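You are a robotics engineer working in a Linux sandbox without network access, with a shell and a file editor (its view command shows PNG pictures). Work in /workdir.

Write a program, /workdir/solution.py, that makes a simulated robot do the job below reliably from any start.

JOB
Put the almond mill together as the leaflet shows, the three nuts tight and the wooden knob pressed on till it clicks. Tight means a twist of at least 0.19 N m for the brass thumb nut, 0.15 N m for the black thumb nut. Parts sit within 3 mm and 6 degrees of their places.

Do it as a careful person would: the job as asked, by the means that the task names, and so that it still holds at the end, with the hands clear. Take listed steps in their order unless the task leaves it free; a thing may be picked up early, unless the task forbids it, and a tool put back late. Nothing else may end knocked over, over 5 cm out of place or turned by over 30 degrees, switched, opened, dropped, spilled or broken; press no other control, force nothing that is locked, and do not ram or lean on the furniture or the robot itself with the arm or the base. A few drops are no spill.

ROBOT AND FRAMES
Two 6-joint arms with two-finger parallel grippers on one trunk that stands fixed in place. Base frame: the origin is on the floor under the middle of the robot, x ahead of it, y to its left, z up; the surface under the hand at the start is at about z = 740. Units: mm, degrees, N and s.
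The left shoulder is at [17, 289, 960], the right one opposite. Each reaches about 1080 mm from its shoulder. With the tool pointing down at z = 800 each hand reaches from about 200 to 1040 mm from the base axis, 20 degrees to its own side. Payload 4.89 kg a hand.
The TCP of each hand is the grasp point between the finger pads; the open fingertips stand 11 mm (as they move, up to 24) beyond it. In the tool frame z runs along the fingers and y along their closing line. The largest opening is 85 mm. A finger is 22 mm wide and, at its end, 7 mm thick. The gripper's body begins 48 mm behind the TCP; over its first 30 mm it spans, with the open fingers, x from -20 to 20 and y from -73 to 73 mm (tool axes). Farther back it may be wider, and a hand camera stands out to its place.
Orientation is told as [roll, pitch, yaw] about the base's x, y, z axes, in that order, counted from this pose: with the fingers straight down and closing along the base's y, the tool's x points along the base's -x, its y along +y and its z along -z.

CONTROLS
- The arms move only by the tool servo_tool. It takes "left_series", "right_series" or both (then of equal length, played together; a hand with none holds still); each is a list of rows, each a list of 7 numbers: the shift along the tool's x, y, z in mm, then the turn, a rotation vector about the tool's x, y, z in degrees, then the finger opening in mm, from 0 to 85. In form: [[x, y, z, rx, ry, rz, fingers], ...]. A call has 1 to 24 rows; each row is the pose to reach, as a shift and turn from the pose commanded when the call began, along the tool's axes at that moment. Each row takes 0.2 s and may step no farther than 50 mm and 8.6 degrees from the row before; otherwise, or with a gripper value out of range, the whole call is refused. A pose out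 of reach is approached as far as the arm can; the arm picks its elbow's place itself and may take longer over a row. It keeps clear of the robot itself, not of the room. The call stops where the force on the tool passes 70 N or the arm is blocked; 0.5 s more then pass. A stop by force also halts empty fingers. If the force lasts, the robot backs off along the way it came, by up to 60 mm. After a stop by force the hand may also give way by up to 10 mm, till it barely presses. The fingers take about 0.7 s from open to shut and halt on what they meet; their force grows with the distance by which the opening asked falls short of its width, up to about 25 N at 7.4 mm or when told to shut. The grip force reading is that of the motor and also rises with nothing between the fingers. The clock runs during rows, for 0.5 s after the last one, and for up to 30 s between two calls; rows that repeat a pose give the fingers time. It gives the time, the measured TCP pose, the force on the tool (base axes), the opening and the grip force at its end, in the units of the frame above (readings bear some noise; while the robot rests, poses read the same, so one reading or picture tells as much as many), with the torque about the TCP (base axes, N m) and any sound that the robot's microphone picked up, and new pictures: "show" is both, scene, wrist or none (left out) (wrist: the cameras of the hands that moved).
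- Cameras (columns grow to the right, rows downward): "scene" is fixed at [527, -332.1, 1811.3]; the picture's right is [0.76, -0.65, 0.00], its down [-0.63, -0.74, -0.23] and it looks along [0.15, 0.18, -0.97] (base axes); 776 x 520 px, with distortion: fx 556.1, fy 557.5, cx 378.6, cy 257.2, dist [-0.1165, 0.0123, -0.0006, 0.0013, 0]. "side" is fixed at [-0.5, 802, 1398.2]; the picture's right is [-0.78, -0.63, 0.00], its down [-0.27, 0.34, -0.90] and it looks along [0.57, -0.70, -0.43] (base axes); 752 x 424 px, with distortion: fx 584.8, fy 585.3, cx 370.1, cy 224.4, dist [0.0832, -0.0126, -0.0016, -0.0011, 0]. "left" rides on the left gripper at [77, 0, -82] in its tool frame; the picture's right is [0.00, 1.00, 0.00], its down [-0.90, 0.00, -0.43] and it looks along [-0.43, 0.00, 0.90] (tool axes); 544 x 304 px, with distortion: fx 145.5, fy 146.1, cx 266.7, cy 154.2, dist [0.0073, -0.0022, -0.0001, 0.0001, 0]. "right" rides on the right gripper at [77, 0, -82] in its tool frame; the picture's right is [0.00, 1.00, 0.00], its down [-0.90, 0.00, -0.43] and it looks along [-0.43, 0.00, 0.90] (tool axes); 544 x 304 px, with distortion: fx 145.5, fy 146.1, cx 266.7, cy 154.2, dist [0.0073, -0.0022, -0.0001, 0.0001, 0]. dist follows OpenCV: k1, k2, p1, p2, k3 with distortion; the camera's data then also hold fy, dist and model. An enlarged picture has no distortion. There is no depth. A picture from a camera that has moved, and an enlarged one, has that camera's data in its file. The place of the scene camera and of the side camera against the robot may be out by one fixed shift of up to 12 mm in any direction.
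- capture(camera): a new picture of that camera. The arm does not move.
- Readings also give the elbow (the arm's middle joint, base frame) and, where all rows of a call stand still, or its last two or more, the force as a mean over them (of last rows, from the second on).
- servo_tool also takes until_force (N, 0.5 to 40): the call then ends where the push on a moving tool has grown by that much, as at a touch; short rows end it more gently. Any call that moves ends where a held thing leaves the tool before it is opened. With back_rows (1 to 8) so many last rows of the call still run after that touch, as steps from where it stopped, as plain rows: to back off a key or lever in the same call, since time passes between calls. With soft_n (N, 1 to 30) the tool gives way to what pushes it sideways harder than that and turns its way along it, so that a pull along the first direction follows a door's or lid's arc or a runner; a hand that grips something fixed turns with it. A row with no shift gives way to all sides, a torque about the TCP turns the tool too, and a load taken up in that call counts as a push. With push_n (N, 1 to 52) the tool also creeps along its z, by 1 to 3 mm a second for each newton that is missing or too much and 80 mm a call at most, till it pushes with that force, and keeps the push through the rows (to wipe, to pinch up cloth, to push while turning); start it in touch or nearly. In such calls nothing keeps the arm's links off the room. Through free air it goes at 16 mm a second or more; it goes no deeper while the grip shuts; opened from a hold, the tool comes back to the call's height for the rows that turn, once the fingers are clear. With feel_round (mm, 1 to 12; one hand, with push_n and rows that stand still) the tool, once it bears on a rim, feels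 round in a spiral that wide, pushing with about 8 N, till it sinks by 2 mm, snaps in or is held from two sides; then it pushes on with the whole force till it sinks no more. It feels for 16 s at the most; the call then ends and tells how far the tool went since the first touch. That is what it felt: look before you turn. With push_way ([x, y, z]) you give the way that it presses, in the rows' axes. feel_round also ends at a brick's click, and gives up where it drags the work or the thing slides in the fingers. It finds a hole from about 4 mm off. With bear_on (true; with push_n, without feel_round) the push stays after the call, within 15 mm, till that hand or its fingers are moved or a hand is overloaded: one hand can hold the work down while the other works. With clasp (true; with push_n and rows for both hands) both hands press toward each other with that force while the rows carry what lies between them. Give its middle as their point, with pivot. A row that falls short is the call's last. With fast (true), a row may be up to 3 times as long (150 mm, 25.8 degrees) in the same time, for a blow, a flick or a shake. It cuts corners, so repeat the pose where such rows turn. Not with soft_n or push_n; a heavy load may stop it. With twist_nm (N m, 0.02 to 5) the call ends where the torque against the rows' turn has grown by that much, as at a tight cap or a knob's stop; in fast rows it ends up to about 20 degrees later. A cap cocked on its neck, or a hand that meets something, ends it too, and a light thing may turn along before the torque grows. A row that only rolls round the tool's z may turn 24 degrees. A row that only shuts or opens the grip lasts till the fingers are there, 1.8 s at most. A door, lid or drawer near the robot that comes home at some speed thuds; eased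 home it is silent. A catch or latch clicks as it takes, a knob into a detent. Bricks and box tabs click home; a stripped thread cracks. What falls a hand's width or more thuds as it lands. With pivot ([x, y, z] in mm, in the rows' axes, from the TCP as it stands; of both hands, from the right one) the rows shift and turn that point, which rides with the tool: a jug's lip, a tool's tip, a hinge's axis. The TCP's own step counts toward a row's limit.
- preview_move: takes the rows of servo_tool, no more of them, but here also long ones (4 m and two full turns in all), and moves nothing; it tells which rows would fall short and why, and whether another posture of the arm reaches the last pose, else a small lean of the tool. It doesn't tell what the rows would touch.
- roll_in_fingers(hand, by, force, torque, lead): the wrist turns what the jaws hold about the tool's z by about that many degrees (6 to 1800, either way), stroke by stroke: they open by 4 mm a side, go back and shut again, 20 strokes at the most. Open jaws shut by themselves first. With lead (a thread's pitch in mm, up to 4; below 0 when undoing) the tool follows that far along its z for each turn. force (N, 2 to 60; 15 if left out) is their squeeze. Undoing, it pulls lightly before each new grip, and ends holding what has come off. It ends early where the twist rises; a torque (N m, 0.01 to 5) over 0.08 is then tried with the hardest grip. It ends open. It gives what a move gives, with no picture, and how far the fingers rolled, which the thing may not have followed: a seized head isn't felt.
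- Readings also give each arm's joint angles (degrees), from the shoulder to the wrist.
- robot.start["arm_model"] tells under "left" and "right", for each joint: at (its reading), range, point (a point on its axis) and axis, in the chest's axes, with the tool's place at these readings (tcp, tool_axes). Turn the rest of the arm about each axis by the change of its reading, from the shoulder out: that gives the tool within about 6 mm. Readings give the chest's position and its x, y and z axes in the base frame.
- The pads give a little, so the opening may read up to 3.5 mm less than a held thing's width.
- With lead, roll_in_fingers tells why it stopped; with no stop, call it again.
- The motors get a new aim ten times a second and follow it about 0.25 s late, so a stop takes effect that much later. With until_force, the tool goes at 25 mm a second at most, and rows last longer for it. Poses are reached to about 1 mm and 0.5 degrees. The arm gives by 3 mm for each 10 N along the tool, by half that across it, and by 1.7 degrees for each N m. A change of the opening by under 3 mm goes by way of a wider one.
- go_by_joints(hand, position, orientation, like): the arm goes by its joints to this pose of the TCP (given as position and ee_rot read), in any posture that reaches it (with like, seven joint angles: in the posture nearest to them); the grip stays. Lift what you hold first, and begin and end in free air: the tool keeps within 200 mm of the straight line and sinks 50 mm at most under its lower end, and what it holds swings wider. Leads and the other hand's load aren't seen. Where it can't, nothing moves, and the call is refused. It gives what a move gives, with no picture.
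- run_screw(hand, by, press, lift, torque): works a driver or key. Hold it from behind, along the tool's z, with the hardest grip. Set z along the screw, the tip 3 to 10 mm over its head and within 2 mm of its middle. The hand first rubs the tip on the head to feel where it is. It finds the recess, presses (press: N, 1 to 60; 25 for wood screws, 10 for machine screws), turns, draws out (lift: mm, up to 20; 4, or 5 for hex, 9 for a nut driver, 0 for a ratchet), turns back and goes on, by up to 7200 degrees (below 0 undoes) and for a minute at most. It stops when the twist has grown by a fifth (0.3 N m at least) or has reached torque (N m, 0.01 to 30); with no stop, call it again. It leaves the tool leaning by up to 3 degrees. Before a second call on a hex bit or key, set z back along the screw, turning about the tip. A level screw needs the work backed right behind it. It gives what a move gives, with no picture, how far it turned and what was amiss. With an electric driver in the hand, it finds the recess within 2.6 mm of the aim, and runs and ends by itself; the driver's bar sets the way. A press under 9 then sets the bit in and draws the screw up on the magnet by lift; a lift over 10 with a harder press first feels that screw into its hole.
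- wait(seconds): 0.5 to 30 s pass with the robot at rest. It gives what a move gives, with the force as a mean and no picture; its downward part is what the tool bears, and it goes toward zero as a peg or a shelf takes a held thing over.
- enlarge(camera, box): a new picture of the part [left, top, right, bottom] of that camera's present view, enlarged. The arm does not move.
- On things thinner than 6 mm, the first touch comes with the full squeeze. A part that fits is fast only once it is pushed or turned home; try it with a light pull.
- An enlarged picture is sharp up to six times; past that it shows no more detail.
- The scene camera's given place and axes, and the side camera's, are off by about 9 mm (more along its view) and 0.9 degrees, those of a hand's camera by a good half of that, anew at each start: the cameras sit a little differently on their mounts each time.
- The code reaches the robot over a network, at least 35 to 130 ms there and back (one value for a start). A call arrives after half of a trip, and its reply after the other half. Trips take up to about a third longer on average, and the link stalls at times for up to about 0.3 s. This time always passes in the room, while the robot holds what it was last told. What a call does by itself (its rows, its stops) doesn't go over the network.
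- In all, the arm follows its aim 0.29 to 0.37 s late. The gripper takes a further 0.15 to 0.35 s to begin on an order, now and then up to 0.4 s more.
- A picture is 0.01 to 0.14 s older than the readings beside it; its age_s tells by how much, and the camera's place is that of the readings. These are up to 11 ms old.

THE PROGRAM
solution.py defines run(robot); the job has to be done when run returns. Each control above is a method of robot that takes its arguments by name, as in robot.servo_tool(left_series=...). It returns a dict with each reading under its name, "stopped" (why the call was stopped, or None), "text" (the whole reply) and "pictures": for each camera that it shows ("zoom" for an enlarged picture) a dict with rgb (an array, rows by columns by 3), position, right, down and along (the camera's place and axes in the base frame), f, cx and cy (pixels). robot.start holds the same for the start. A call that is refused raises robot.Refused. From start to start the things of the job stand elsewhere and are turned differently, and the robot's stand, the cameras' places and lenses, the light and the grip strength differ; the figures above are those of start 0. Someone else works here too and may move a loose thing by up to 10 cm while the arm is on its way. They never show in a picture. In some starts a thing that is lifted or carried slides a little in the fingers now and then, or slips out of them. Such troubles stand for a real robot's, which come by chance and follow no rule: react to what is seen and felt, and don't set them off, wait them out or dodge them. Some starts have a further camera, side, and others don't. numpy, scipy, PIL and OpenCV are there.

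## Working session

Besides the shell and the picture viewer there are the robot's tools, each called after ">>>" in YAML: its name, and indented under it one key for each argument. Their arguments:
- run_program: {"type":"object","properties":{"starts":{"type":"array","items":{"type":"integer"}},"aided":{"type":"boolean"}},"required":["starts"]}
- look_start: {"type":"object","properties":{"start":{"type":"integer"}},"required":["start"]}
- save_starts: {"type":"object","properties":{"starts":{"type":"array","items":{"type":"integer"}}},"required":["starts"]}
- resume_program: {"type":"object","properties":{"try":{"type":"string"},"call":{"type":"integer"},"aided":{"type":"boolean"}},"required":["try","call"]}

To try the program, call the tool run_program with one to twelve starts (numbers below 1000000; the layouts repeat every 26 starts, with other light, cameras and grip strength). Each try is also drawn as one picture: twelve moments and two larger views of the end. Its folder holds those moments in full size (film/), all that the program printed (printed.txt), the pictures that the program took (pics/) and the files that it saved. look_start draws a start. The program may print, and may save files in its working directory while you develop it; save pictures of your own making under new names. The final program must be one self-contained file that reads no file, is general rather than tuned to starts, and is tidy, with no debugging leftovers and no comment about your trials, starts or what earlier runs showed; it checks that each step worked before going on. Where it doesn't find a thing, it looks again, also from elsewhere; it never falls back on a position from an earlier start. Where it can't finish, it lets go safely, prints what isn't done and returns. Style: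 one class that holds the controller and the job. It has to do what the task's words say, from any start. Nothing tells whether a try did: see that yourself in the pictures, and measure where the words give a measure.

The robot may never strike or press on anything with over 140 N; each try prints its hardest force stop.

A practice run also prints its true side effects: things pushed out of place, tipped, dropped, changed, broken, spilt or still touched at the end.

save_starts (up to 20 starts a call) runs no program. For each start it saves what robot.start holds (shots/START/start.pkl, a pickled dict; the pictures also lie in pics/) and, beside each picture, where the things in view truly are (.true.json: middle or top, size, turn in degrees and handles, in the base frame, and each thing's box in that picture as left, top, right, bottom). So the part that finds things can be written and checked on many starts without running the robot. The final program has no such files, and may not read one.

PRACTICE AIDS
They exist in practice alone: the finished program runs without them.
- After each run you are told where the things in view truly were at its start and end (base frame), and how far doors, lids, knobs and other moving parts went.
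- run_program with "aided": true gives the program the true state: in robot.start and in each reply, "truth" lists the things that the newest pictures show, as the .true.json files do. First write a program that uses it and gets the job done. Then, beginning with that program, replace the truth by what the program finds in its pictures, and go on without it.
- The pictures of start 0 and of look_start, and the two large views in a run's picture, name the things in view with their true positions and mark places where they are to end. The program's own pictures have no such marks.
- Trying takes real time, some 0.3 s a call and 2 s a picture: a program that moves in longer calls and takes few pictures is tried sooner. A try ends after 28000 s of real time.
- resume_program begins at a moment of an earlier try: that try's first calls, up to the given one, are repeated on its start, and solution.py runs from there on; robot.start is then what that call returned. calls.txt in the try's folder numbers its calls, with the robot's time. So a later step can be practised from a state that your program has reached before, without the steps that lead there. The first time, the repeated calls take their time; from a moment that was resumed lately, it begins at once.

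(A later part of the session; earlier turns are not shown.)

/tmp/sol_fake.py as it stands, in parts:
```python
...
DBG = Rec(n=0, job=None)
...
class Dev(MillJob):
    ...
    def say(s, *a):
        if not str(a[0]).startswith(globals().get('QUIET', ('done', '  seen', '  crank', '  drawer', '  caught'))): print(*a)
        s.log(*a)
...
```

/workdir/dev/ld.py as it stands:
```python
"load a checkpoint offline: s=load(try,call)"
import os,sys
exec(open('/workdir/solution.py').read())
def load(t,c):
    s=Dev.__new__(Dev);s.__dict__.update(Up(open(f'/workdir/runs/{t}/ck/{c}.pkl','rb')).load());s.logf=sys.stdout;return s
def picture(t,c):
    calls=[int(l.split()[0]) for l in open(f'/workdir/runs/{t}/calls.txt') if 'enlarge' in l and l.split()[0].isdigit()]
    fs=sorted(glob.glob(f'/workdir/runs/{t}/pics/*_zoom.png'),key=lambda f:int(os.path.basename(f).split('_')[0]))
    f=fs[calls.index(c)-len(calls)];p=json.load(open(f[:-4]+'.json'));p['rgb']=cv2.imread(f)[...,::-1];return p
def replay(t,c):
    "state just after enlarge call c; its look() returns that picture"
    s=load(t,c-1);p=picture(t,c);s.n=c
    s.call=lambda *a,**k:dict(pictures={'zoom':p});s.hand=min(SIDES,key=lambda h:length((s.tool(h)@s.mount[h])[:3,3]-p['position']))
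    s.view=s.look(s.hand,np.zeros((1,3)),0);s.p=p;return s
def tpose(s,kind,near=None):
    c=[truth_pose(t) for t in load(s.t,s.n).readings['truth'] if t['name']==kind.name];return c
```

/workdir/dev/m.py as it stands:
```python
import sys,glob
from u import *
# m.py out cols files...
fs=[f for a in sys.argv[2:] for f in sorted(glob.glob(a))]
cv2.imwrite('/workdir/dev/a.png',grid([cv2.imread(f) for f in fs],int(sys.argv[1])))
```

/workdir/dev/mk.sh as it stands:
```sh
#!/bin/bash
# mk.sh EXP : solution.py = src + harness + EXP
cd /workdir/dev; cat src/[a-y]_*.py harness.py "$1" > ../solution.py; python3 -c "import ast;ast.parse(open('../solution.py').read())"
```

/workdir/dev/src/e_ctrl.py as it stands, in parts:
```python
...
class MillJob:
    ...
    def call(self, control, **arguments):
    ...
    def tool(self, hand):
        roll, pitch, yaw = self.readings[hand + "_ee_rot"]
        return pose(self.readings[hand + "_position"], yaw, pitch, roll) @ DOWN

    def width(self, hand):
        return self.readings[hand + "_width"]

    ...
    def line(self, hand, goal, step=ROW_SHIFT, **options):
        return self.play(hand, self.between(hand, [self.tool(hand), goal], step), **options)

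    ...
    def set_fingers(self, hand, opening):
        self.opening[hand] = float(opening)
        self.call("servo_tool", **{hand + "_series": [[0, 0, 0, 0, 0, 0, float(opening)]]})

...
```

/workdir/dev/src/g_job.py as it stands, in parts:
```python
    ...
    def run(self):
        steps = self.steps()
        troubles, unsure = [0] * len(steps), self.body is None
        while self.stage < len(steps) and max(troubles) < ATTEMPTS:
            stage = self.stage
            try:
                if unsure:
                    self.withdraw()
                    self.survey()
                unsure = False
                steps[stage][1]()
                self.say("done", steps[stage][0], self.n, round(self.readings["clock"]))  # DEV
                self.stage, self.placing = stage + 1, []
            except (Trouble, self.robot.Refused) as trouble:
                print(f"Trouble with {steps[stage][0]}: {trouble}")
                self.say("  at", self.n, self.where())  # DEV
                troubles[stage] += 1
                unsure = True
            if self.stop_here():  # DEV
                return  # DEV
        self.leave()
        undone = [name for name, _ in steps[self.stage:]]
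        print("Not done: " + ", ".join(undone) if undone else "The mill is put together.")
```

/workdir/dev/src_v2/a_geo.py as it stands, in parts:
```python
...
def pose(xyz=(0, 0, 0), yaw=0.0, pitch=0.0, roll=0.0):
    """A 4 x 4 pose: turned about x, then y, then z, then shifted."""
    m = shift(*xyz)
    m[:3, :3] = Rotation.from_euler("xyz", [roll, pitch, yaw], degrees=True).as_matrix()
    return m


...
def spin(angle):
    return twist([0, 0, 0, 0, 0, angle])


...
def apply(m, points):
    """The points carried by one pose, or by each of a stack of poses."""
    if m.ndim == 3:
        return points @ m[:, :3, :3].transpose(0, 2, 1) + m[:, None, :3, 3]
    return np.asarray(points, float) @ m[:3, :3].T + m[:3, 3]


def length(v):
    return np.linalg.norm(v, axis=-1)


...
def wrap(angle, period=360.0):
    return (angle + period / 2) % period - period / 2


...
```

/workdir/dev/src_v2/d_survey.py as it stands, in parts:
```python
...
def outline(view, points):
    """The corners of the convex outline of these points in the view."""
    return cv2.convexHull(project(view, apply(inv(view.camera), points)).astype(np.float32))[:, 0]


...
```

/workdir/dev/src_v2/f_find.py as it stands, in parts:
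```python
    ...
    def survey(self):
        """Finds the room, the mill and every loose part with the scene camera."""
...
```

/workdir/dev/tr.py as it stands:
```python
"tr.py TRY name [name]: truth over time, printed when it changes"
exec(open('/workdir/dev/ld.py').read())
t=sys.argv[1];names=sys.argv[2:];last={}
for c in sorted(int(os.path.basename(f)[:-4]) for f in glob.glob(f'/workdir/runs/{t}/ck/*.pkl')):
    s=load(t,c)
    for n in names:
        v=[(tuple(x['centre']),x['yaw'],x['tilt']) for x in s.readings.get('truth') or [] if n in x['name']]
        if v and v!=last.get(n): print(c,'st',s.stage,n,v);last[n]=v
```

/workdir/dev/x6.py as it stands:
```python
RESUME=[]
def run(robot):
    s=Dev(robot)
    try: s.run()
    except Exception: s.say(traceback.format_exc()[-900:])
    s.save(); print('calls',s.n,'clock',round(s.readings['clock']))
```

>>> resume_program:
  try: "020_start28"
  call: 329
  aided: true

```text
start 28: the program ran to its end; ended at 655 s after 80 calls; force stops 0; side effects: ml nut0 is still touched; picture: runs/022_start28/film.png
truly, at the start (base frame, mm): mill body middle [726.0, -153.0, 821.0], turned -89.0 degrees; flour drawer middle [647.0, -5.0, 760.0], turned 89.0 degrees; bronze bush middle [559.0, -44.0, 748.0], turned -113.0 degrees; mill spindle middle [819.0, 18.0, 816.0], turned -90.0 degrees; grinding cone middle [622.0, 89.0, 751.0], turned -78.0 degrees; grinding ring middle [717.0, 154.0, 755.0], turned 120.0 degrees; mill hopper middle [988.0, -463.0, 766.0], turned 94.0 degrees; mill bridge middle [607.0, -549.0, 744.0], turned 88.0 degrees; bronze bush middle [898.0, 140.0, 748.0], turned 144.0 degrees; red collar middle [741.0, -433.0, 746.0], turned -16.0 degrees; mill crank middle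 [595.0, -341.0, 752.0], turned -32.0 degrees; brass thumb nut middle [604.0, -144.0, 747.0], turned -109.0 degrees; brass thumb nut middle [780.0, -600.0, 747.0], turned 29.0 degrees; black thumb nut middle [613.0, 138.0, 749.0], turned -175.0 degrees; wooden knob middle [755.0, -342.0, 759.0], turned -49.0 degrees; parts block middle [818.0, 68.0, 750.0], turned -90.0 degrees
truly, at the end (base frame, mm): mill body middle [726.0, -153.0, 821.0], turned -89.0 degrees; flour drawer middle [710.0, -154.0, 768.0], turned -89.0 degrees; mill spindle middle [726.0, -154.0, 861.0], turned -121.0 degrees; grinding cone middle [726.0, -155.0, 820.0], turned -121.0 degrees; grinding ring middle [727.0, -154.0, 811.0], turned 93.0 degrees; mill hopper middle [726.0, -154.0, 844.0], turned 154.0 degrees; mill bridge middle [727.0, -153.0, 888.0], turned 91.0 degrees; bronze bush middle [898.0, 140.0, 748.0], turned 144.0 degrees; red collar middle [741.0, -433.0, 746.0], turned -16.0 degrees; mill crank middle [595.0, -341.0, 752.0], turned -32.0 degrees; brass thumb nut middle [728.0, -215.0, 899.0], turned -156.0 degrees; brass thumb nut middle [780.0, -600.0, 747.0], turned 29.0 degrees; black thumb nut middle [613.0, 138.0, 749.0], turned -175.0 degrees; wooden knob middle [755.0, -342.0, 759.0], turned -49.0 degrees; leaflet middle [987.0, -137.0, 873.0], turned -91.0 degrees; parts block middle [819.0, 68.0, 750.0], turned -90.0 degrees
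0 3 [(0.12, 0.01, True, 1), (0.16, -0.01, True, 2), (0.2, 0.02, True, 3), (0.24, -0.01, True, 4), (0.28, 0.0, False, 63)] [-154.0]
0 20 [(0.12, -0.02, True, 3), (0.16, 0.0, True, 4), (0.2, 0.03, True, 7), (0.24, 0.01, False, 60)] [-154.0]
-3 3 [(0.12, -0.02, True, 2), (0.16, -0.05, True, 3), (0.2, -0.04, True, 4), (0.24, -0.02, True, 4), (0.28, -0.05, False, 63)] [-155.0]
3 3 [(0.12, -0.05, True, 3), (0.16, -0.01, True, 4), (0.2, -0.02, True, 5), (0.24, -0.05, True, 6), (0.28, 0.02, False, 63)] [-156.0]
```

```bash
cd /workdir/dev; cat > x7.py <<'E'
RESUME=[('020_start28',329)]
def run(robot):
    s=Dev(robot); h='right'
    try:
        home=s.tool(h)
        def nut():
            s.call('capture',camera='scene')
            return [t['yaw'] for t in s.readings['truth'] if t['name']=='brass thumb nut' and t['centre'][2]>800]
        print(nut())
        s.line(h,home@spin(-100)); s.set_fingers(h,0)
        for t in (0.08,0.12,0.16,0.2,0.24):
            y0=s.readings[h+'_ee_rot'][2];t0=s.readings[h+'_wrist_torque'][2]
            r=s.call('servo_tool',right_series=[[0,0,0,0,0,-2*k,0] for k in range(1,25)],twist_nm=t)
            print('undo',t,t0,bool(r['stopped']),round(wrap(y0-s.readings[h+'_ee_rot'][2])),nut())
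            if not r['stopped']: break
            s.set_fingers(h,34); s.line(h,home@spin(-100)); s.set_fingers(h,0)
        for t in (0.06,0.06,0.09,0.12,0.15,0.18,0.21,0.21,0.24,0.24,0.27):
            s.set_fingers(h,34); s.set_fingers(h,0)
            y0=s.readings[h+'_ee_rot'][2];t0=s.readings[h+'_wrist_torque'][2]
            r=s.call('servo_tool',right_series=[[0,0,0,0,0,1.5*k,0] for k in range(1,25)],twist_nm=t)
            print(t,t0,bool(r['stopped']),round(wrap(y0-s.readings[h+'_ee_rot'][2])),s.readings[h+'_wrist_torque'][2],s.width(h),nut())
        s.set_fingers(h,34)
    except Exception: s.say(traceback.format_exc()[-900:])
E
./mk.sh x7.py
```

```text
(no output)
```

>>> resume_program:
  try: "020_start28"
  call: 329
  aided: true

```text
start 28: the program ran to its end; ended at 643 s after 70 calls; force stops 0; side effects: none; picture: runs/023_start28/film.png
truly, at the start (base frame, mm): mill body middle [726.0, -153.0, 821.0], turned -89.0 degrees; flour drawer middle [647.0, -5.0, 760.0], turned 89.0 degrees; bronze bush middle [559.0, -44.0, 748.0], turned -113.0 degrees; mill spindle middle [819.0, 18.0, 816.0], turned -90.0 degrees; grinding cone middle [622.0, 89.0, 751.0], turned -78.0 degrees; grinding ring middle [717.0, 154.0, 755.0], turned 120.0 degrees; mill hopper middle [988.0, -463.0, 766.0], turned 94.0 degrees; mill bridge middle [607.0, -549.0, 744.0], turned 88.0 degrees; bronze bush middle [898.0, 140.0, 748.0], turned 144.0 degrees; red collar middle [741.0, -433.0, 746.0], turned -16.0 degrees; mill crank middle [595.0, -341.0, 752.0], turned -32.0 degrees; brass thumb nut middle [604.0, -144.0, 747.0], turned -109.0 degrees; brass thumb nut middle [780.0, -600.0, 747.0], turned 29.0 degrees; black thumb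 nut middle [613.0, 138.0, 749.0], turned -175.0 degrees; wooden knob middle [755.0, -342.0, 759.0], turned -49.0 degrees; parts block middle [818.0, 68.0, 750.0], turned -90.0 degrees
truly, at the end (base frame, mm): mill body middle [726.0, -153.0, 821.0], turned -89.0 degrees; flour drawer middle [710.0, -154.0, 768.0], turned -89.0 degrees; mill spindle middle [726.0, -154.0, 861.0], turned -121.0 degrees; grinding cone middle [726.0, -155.0, 820.0], turned -121.0 degrees; grinding ring middle [727.0, -154.0, 811.0], turned 93.0 degrees; mill hopper middle [726.0, -154.0, 844.0], turned 154.0 degrees; mill bridge middle [727.0, -153.0, 888.0], turned 91.0 degrees; bronze bush middle [898.0, 140.0, 748.0], turned 144.0 degrees; red collar middle [741.0, -433.0, 746.0], turned -16.0 degrees; mill crank middle [595.0, -341.0, 752.0], turned -32.0 degrees; brass thumb nut middle [728.0, -215.0, 899.0], turned -154.0 degrees; brass thumb nut middle [780.0, -600.0, 747.0], turned 29.0 degrees; black thumb nut middle [613.0, 138.0, 749.0], turned -175.0 degrees; wooden knob middle [755.0, -342.0, 759.0], turned -49.0 degrees; leaflet middle [987.0, -137.0, 873.0], turned -91.0 degrees; parts block middle [819.0, 68.0, 750.0], turned -90.0 degrees
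[-152.0]
undo 0.08 0.01 True 0 [-152.0]
undo 0.12 0.01 True 0 [-152.0]
undo 0.16 0.0 True -1 [-152.0]
undo 0.2 -0.01 True -2 [-152.0]
undo 0.24 0.03 False -48 [-107.0]
0.06 0.0 True 24 -0.04 24.8 [-130.0]
0.06 -0.03 True 1 -0.06 25.2 [-131.0]
0.09 0.03 True 6 -0.11 24.9 [-136.0]
0.12 0.0 True 6 -0.08 25.6 [-140.0]
0.15 -0.01 True 4 -0.07 25.3 [-143.0]
0.18 0.01 True 4 -0.05 25.3 [-146.0]
0.21 0.03 True 2 -0.05 25.2 [-148.0]
0.21 0.05 True 3 -0.06 25.2 [-150.0]
0.24 0.04 False 36 0.21 25.5 [-152.0]
0.24 0.01 False 36 0.12 25.9 [-153.0]
0.27 0.04 False 36 0.13 26.0 [-154.0]
```

```bash
cd /workdir/dev
python3 tr.py 020_start27 cone | tail -5; sed -n 253,275p ../runs/020_start27/log.txt | cut -c1-220; ls ../runs/020_start27/fit | tail -12; python3 m.py 3 ../runs/020_start27/fit/157_*.jpg ../runs/020_start27/fit/17*.jpg
```

```text
0 st 0 cone [((787.0, 73.0, 751.0), -175.0, 0)]
142 st 4 cone [((787.0, 73.0, 786.0), -175.0, 0)]
144 st 4 cone [((763.0, 3.0, 754.0), -153.0, 112)]
survey [] []
156 t276 e/stack/lower_onto/bring/fetch/free_up/set_aside/take/travel   L [792.7, 335.6, 826.7] [0.4, 0.2, -10.2] F[0.0, 0.5, -0.5] T[0.04, 0.04, 0.01] w44.0  
157 t276 ower_onto/bring/fetch/free_up/set_aside/take/find_loose/look enlarge    
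  fit 157.1 find_loose/fit_on_level sup 0.26 n 108 [0.18 0.12 0.   0.42] -> [796.51 334.53 758.09] -9.6
  fit 157.2 find_loose/fit_on_level sup 0.25 n 152 [ 0.02  0.16 -0.    0.14] -> [778.6  340.53 758.09] 170.1
  at 157 cone/stack/lower_onto/bring/fetch/free_up/set_aside/take/find_loose
158 t280 withdraw/park/travel   L [269.5, 294.1, 1060.2] [-0.2, -0.3, -0.2] F[0.1, 0.4, 1.1] T[0.03, 0.0, 0.01] w44.0  
159 t280 survey/chart_bench enlarge    
160 t280 survey/chart_bench enlarge    
161 t280 survey/chart_bench enlarge    
162 t280 survey/chart_bench enlarge    
163 t280 survey/chart_bench enlarge    
164 t280 survey/chart_bench enlarge    
165 t280 survey/chart_bench enlarge    
166 t280 survey/chart_bench enlarge    
167 t280 survey/chart_bench enlarge    
survey ['grinding cone'] []
168 t298 cone/stack/left_on_mill/look_over/travel   R [624.6, -168.3, 974.2] [0.1, -19.7, -0.1] F[0.3, 0.5, 0.3] T[0.01, -0.03, -0.04] w40.2  
169 t298 cone/stack/left_on_mill/look_over/find_mill/look enlarge    
  fit 169.1 look_over/find_mill sup 0.74 n 1245 [-0.35 -0.06 -0.   -0.01] -> [ 655.76 -170.23  740.18] -90.0
  fit 169.2 look_over/find_mill sup 0.78 n 1245 [ 0.62 -0.04  0.    0.67] -> [ 655.14 -170.21  740.18] -90.0
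170 t298 cone/stack/left_on_mill/look enlarge    
  fit 170.1 stack/left_on_mill sup 0.53 n 113 [-0.03 -0.07 -0.01 -0.28 -0.42  0.04] -> [ 654.39 -169.6   805.11] 48.8
170_12.jpg
170_13.jpg
170_2.jpg
170_3.jpg
170_4.jpg
170_5.jpg
170_6.jpg
170_7.jpg
170_8.jpg
170_9.jpg
172_1.jpg
172_2.jpg
```

View /workdir/dev/a.png

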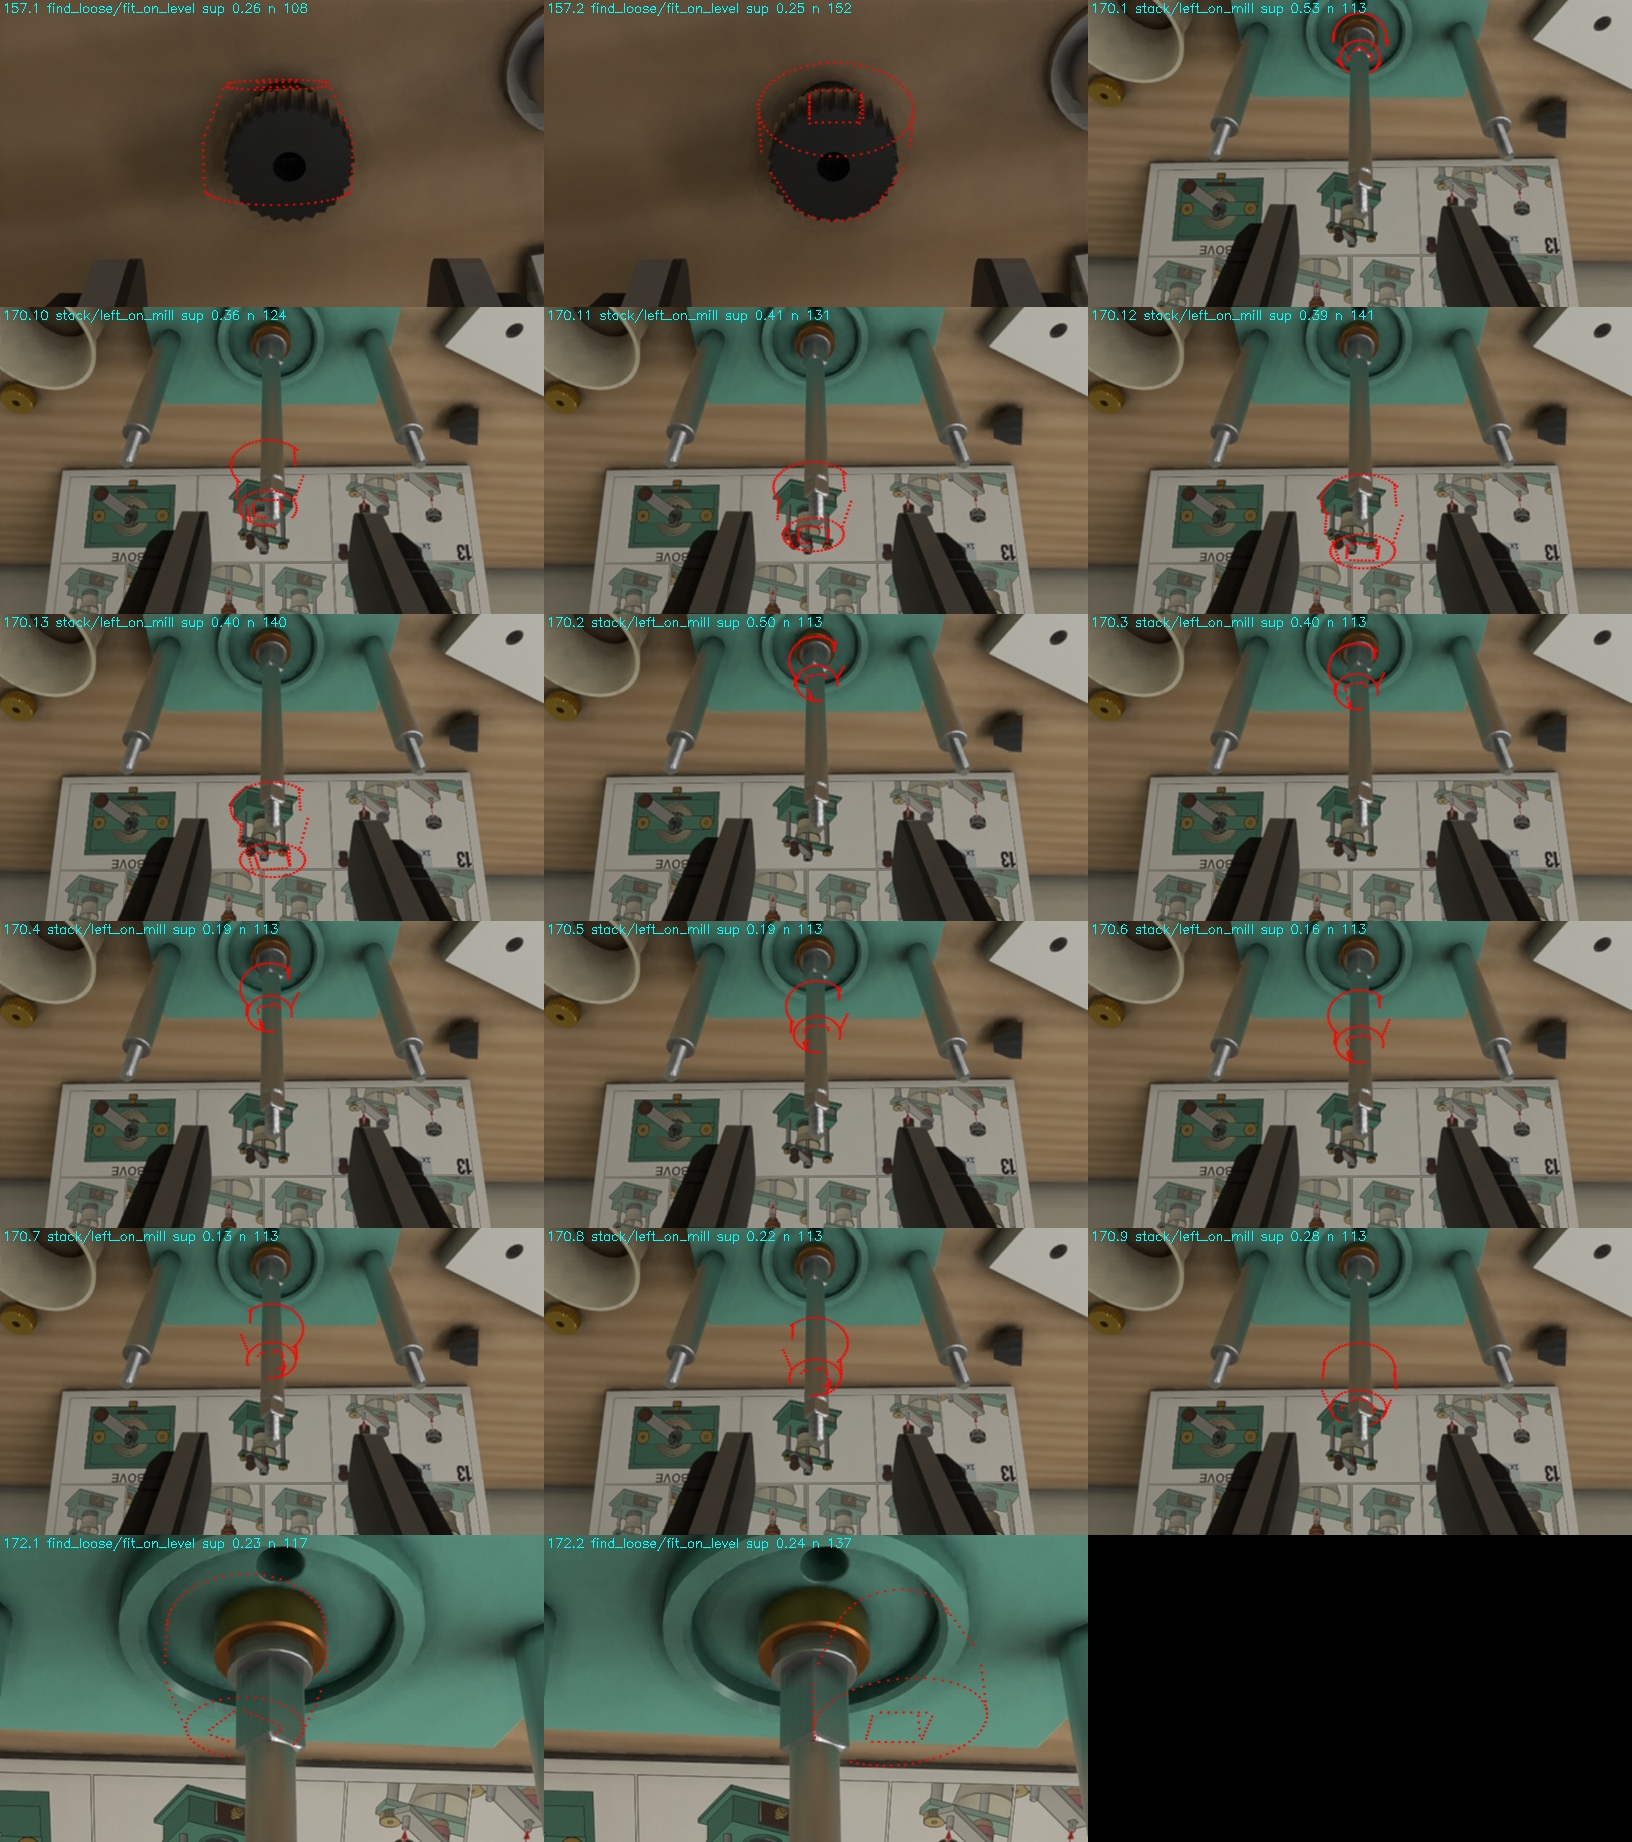

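```bash
cd /workdir/dev; cat > sr.py <<'E'
"sr.py TRY FIRSTCALL: replays a survey offline (FIRSTCALL = its first enlarge call); overlay -> a.png"
exec(open('/workdir/dev/ld.py').read())
def resurvey(t,c,show=True):
    s=load(t,c-1); pics=[picture(t,c+k) for k in range(9)]; truth=load(t,c+8).readings.get('truth') or []
    s.call=lambda *a,**k:dict(pictures={'zoom':pics.pop(0)}); s.park=lambda h:None; s.locate_mill=lambda at:print('body',None if at is None else at[:3,3]); s.say=print
    keep={}; cb=s.chart_bench
    def chart_bench(cam):
        keep['c']=cb(cam); keep['m']=keep['c'].marks.copy(); return keep['c']
    s.chart_bench=chart_bench; DBG.job=None
    t0=time.time(); s.survey(); ch=keep['c']; print('time',round(time.time()-t0,1))
    im=ch.rgb[...,::-1].astype(np.uint8).copy()
    im[ch.marks>0]=im[ch.marks>0]//2+np.array([127,0,127],np.uint8)
    for th in s.things:
        if th.sighted is None: continue
        mid=apply(th.pose,th.kind.form.middle); near=[x for x in truth if x['name']==th.kind.name]
        d=min([length(mid[:2]-x['centre'][:2]) for x in near],default=-1)
        if d>14 or d<0 or th.pose[2,2]<.9: print('  ',th.kind.name,mid.round(),'off',round(d,1),'z.z',th.pose[2,2].round(2),[(x['centre'],x['tilt']) for x in near])
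        cv2.polylines(im,[np.int32(outline(ch,apply(th.sighted,th.kind.form.skin)))],True,(0,255,0))
    for th in s.strangers: cv2.polylines(im,[np.int32(outline(ch,apply(th.sighted,th.kind.form.skin*[1,1,0])))],True,(0,0,255))
    if show: cv2.imwrite('/workdir/dev/a.png',im[200:1250,:1600])
    return s,ch
if __name__=='__main__': resurvey(sys.argv[1],int(sys.argv[2]))
E
./mk.sh x6.py; OMP_NUM_THREADS=1 python3 sr.py 020_start27 147
```

```text
survey [] []
body [ 658.36 -156.58  740.18]
time 14.1
   parts block [690.  46. 750.] off -1 z.z 1.0 []
   grinding cone [788. 335. 755.] off 332.7 z.z -0.26 [([763.0, 3.0, 754.0], 112)]
```

View /workdir/dev/a.png

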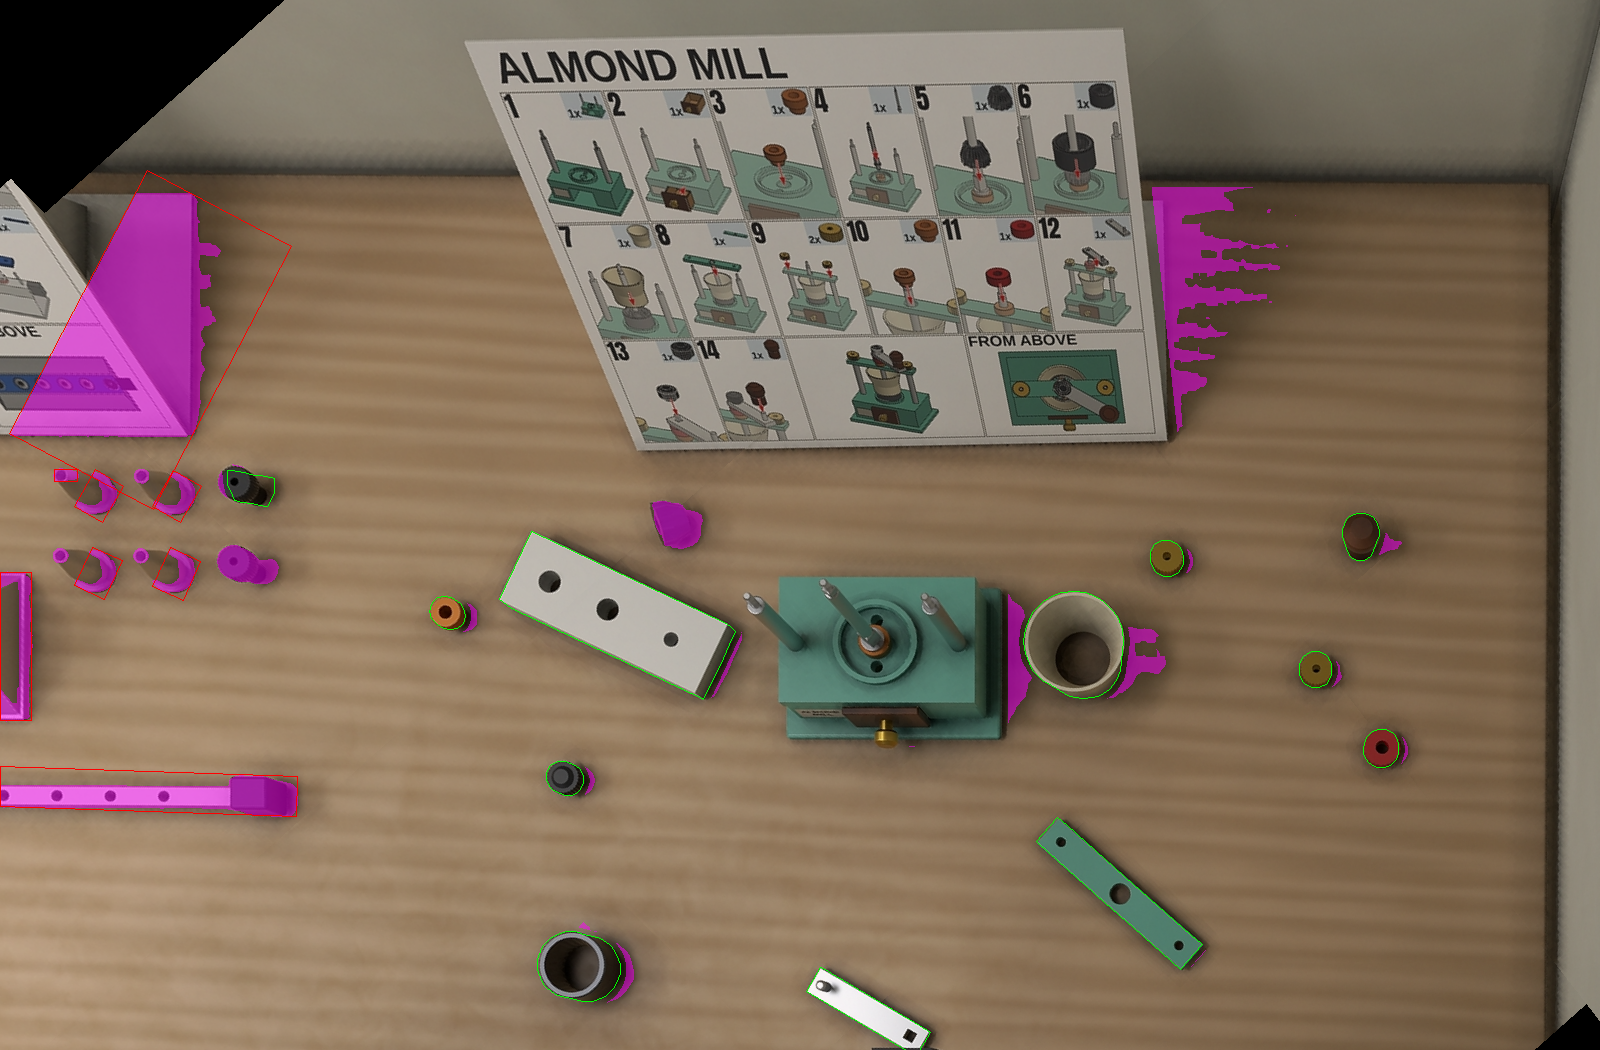

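```bash
cd /workdir/runs; for d in 017* 018* 019* 020*; do echo "$d: $(grep -c . $d/calls.txt) calls; $(grep -A1 Trouble $d/printed.txt | grep -v '^--' | paste - - | sed 's/Trouble with //' | cut -c1-130 | tr '\n' ';')"; done; cd ../dev; python3 tr.py 020_start26 bridge drawer | tail -22
```

```text
017_start0: 161 calls; the drawer: the flour drawer is not where it was	  at 48 fit_drawer/slide_drawer_in/fetch/take/find_loose;the drawer: the fingers did not get hold of the flour drawer	  at 93 fit_drawer/shut_drawer/close_on;the drawer: the fingers did not get hold of the flour drawer	  at 115 fit_drawer/shut_drawer/close_on;the drawer: the fingers did not get hold of the flour drawer	  at 137 fit_drawer/shut_drawer/close_on;the drawer: the fingers did not get hold of the flour drawer	  at 159 fit_drawer/shut_drawer/close_on;
017_start1: 157 calls; the drawer: the flour drawer is not where it was	  at 49 fit_drawer/slide_drawer_in/fetch/take/find_loose;the drawer: the mill is not where it was	  at 71 fit_drawer/slide_drawer_in/hold_over/find_mill;the drawer: the mill is not where it was	  at 97 fit_drawer/slide_drawer_in/hold_over/find_mill;the drawer: the mill is not where it was	  at 123 fit_drawer/slide_drawer_in/hold_over/find_mill;the drawer: the mill is not where it was	  at 149 fit_drawer/slide_drawer_in/hold_over/find_mill;
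017_start12: 188 calls; the drawer: the fingers did not get hold of the flour drawer	  at 96 fit_drawer/shut_drawer/close_on;the drawer: the fingers did not get hold of the flour drawer	  at 119 fit_drawer/shut_drawer/close_on;the drawer: the fingers did not get hold of the flour drawer	  at 142 fit_drawer/shut_drawer/close_on;the drawer: the fingers did not get hold of the flour drawer	  at 164 fit_drawer/shut_drawer/close_on;the drawer: the fingers did not get hold of the flour drawer	  at 186 fit_drawer/shut_drawer/close_on;
017_start4: 158 calls; the drawer: the fingers did not get hold of the flour drawer	  at 67 fit_drawer/shut_drawer/close_on;the drawer: the fingers did not get hold of the flour drawer	  at 90 fit_drawer/shut_drawer/close_on;the drawer: the fingers did not get hold of the flour drawer	  at 112 fit_drawer/shut_drawer/close_on;the drawer: the fingers did not get hold of the flour drawer	  at 134 fit_drawer/shut_drawer/close_on;the drawer: the fingers did not get hold of the flour drawer	  at 156 fit_drawer/shut_drawer/close_on;
018_start0: 710 calls; the hopper: the mill hopper does not go on	  at 362 <lambda>/stack/lower_onto/feel_past;the hopper: the mill hopper does not go on	  at 542 <lambda>/stack/lower_onto/feel_past;the hopper: the mill hopper does not go on	  at 710 <lambda>/stack/lower_onto/feel_past;
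018_start1: 483 calls; the ring: the grinding ring left the fingers	  at 173 <lambda>/stack/lower_onto/bring/hold_over/travel/play/check_load;the hopper: the mill hopper does not reach its seat	  at 273 <lambda>/stack/lower_onto/press_home;the hopper: the mill hopper does not reach its seat	  at 311 <lambda>/stack/lower_onto/press_home;the hopper: the mill hopper does not go on	  at 483 <lambda>/stack/lower_onto/feel_past;
018_start12: 653 calls; the drawer: the flour drawer met something	  at 51 fit_drawer/slide_drawer_in/advance;the cone: the grinding cone met something	  at 173 cone/stack/lower_onto/feel_past/advance;the hopper: the mill hopper does not go on	  at 442 <lambda>/stack/lower_onto/feel_past;the hopper: the mill hopper does not reach its seat	  at 479 <lambda>/stack/lower_onto/press_home;the hopper: the mill hopper does not go on	  at 653 <lambda>/stack/lower_onto/feel_past;
018_start4: 549 calls; the hopper: the mill hopper does not reach its seat	  at 204 <lambda>/stack/lower_onto/press_home;the hopper: the mill hopper does not go on	  at 374 <lambda>/stack/lower_onto/feel_past;the hopper: the mill hopper does not go on	  at 549 <lambda>/stack/lower_onto/feel_past;
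019_start15: 603 calls; the lower bush: the bronze bush is not where it was	  at 71 <lambda>/stack/lower_onto/bring/fetch/take/find_loose;the bridge: the fingers did not get hold of the mill bridge	  at 225 <lambda>/stack/lower_onto/bring/fetch/free_up/set_aside/take/;
019_start16: 79 calls; the drawer: the mill body left the fingers	  at 38 fit_drawer/slide_drawer_in/make_room_for/move_mill/fetch/take/line/play/check_l;the drawer: the fingers did not get hold of the mill body	  at 57 fit_drawer/slide_drawer_in/make_room_for/move_mill/fetch/take/cl;the drawer: the mill body left the fingers	  at 79 fit_drawer/slide_drawer_in/make_room_for/move_mill/fetch/take/line/play/check_l;
019_start3: 588 calls; the second brass nut: the brass thumb nut left the fingers	  at 313 <lambda>/fit_brass_nut/bring/hold_over/travel/play/check_load;
019_start7: 676 calls; the bridge: the mill bridge is not where it was	  at 219 <lambda>/stack/lower_onto/bring/fetch/take/find_loose;
020_start26: 269 calls; the drawer: the flour drawer left the fingers	  at 52 fit_drawer/slide_drawer_in/fetch/take/line/play/check_load;the bridge: the mill bridge left the fingers	  at 269 <lambda>/stack/lower_onto/bring/hold_over/travel/play/check_load;the bridge: no clear way for the right arm	  at 269 withdraw/park/travel;the bridge: no clear way for the right arm	  at 269 withdraw/park/travel;
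020_start27: 172 calls; the cone: the grinding cone left the fingers	  at 144 cone/stack/lower_onto/bring/hold_over/travel/play/check_load;the cone: the grinding cone is not where it was	  at 157 cone/stack/lower_onto/bring/fetch/free_up/set_aside/take/find_loose;the cone: the grinding cone is not where it was	  at 172 cone/stack/lower_onto/bring/fetch/take/find_loose;
020_start28: 877 calls; the first brass nut: the brass thumb nut does not get tight	  at 355 <lambda>/fit_brass_nut/tighten;the second brass nut: the brass thumb nut does not get tight	  at 510 <lambda>/fit_brass_nut/tighten;
020_start30: 570 calls; 
020_start31: 643 calls; the drawer: the flour drawer is not where it was	  at 35 fit_drawer/slide_drawer_in/fetch/take/find_loose;
020_start32: 50 calls; the drawer: no way to move the flour drawer	  at 32 fit_drawer/slide_drawer_in/fetch/free_up/set_aside;the drawer: no way to move the flour drawer	  at 41 fit_drawer/slide_drawer_in/fetch/free_up/set_aside;the drawer: no way to move the flour drawer	  at 50 fit_drawer/slide_drawer_in/fetch/free_up/set_aside;
020_start34: 612 calls; the drawer: the right arm fell short	  at 69 fit_drawer/slide_drawer_in/make_room_for/slide_mill/find_body/travel/play;
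020_start42: 50 calls; the drawer: no place for the mill with room before its slot	  at 32 fit_drawer/slide_drawer_in/make_room_for/slide_mill/cheapest;the drawer: no place for the mill with room before its slot	  at 41 fit_drawer/slide_drawer_in/make_room_for/slide_mill/cheapest;the drawer: no place for the mill with room before its slot	  at 50 fit_drawer/slide_drawer_in/make_room_for/slide_mill/cheapest;
0 st 0 bridge [((871.0, -443.0, 744.0), -18.0, 0)]
0 st 0 drawer [((464.0, -58.0, 760.0), 51.0, 0)]
51 st 1 drawer [((463.0, -59.0, 760.0), 51.0, 0)]
52 st 1 drawer [((464.0, -63.0, 760.0), 49.0, 0)]
68 st 1 drawer [((464.0, -62.0, 760.0), 49.0, 0)]
69 st 1 drawer [((462.0, -62.0, 795.0), 49.0, 0)]
71 st 1 drawer [((702.0, -192.0, 826.0), -23.0, 0)]
73 st 1 drawer [((702.0, -191.0, 826.0), -23.0, 0)]
75 st 1 drawer [((701.0, -192.0, 815.0), -24.0, 1)]
76 st 1 drawer [((701.0, -192.0, 768.0), -24.0, 0)]
77 st 1 drawer [((702.0, -190.0, 768.0), -24.0, 0)]
78 st 1 drawer [((703.0, -188.0, 768.0), -24.0, 1)]
79 st 1 drawer [((705.0, -183.0, 769.0), -24.0, 1)]
80 st 1 drawer [((705.0, -182.0, 769.0), -24.0, 1)]
81 st 1 drawer [((722.0, -142.0, 769.0), -24.0, 1)]
82 st 1 drawer [((722.0, -142.0, 768.0), -24.0, 0)]
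93 st 1 drawer [((736.0, -113.0, 768.0), -24.0, 0)]
94 st 1 drawer [((737.0, -111.0, 768.0), -24.0, 0)]
95 st 1 drawer [((737.0, -110.0, 768.0), -24.0, 0)]
267 st 7 bridge [((871.0, -443.0, 780.0), -18.0, 0)]
268 st 7 bridge [((871.0, -443.0, 779.0), -18.0, 0)]
269 st 7 bridge [((779.0, -285.0, 744.0), -73.0, 0)]
```

```bash
cd /workdir/dev; grep -n "survey/chart" ../runs/020_start32/log.txt | head -12 | cut -c1-40 | tr '\n' ' '; OMP_NUM_THREADS=1 python3 sr.py 020_start32 33; python3 - <<'E'
import cv2
a=cv2.imread('/workdir/dev/a.png'); cv2.imwrite('/workdir/dev/b.png',a)
E
OMP_NUM_THREADS=1 python3 sr.py 020_start42 33; python3 - <<'E'
import cv2,numpy as np
a=cv2.imread('/workdir/dev/a.png');b=cv2.imread('/workdir/dev/b.png'); cv2.imwrite('/workdir/dev/a.png',np.vstack([b[400:1000],a[400:1000]]))
E
```

```text
3:3 t4 survey/chart_bench enlarge     4:4 t4 survey/chart_bench enlarge     5:5 t4 survey/chart_bench enlarge     6:6 t4 survey/chart_bench enlarge     7:7 t4 survey/chart_bench enlarge     8:8 t4 survey/chart_bench enlarge     9:9 t4 survey/chart_bench enlarge     10:10 t4 survey/chart_bench enlarge     11:11 t4 survey/chart_bench enlarge     70:33 t82 survey/chart_bench enlarge     71:34 t82 survey/chart_bench enlarge     72:35 t82 survey/chart_bench enlarge     survey [] [(array([602.,  70.]), array([ 5., 41., 46.]))]
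body [744.17 -31.26 740.18]
time 17.2
   parts block [847. 157. 750.] off -1 z.z 1.0 []
survey [] [(array([655., -97.]), array([12., 12., 46.]))]
body [795.93 -71.64 740.11]
time 18.7
   parts block [753. 152. 750.] off -1 z.z 1.0 []
   flour drawer [ 653. -168.  760.] off 28.5 z.z 1.0 [([653.0, -139.0, 760.0], 0)]
```

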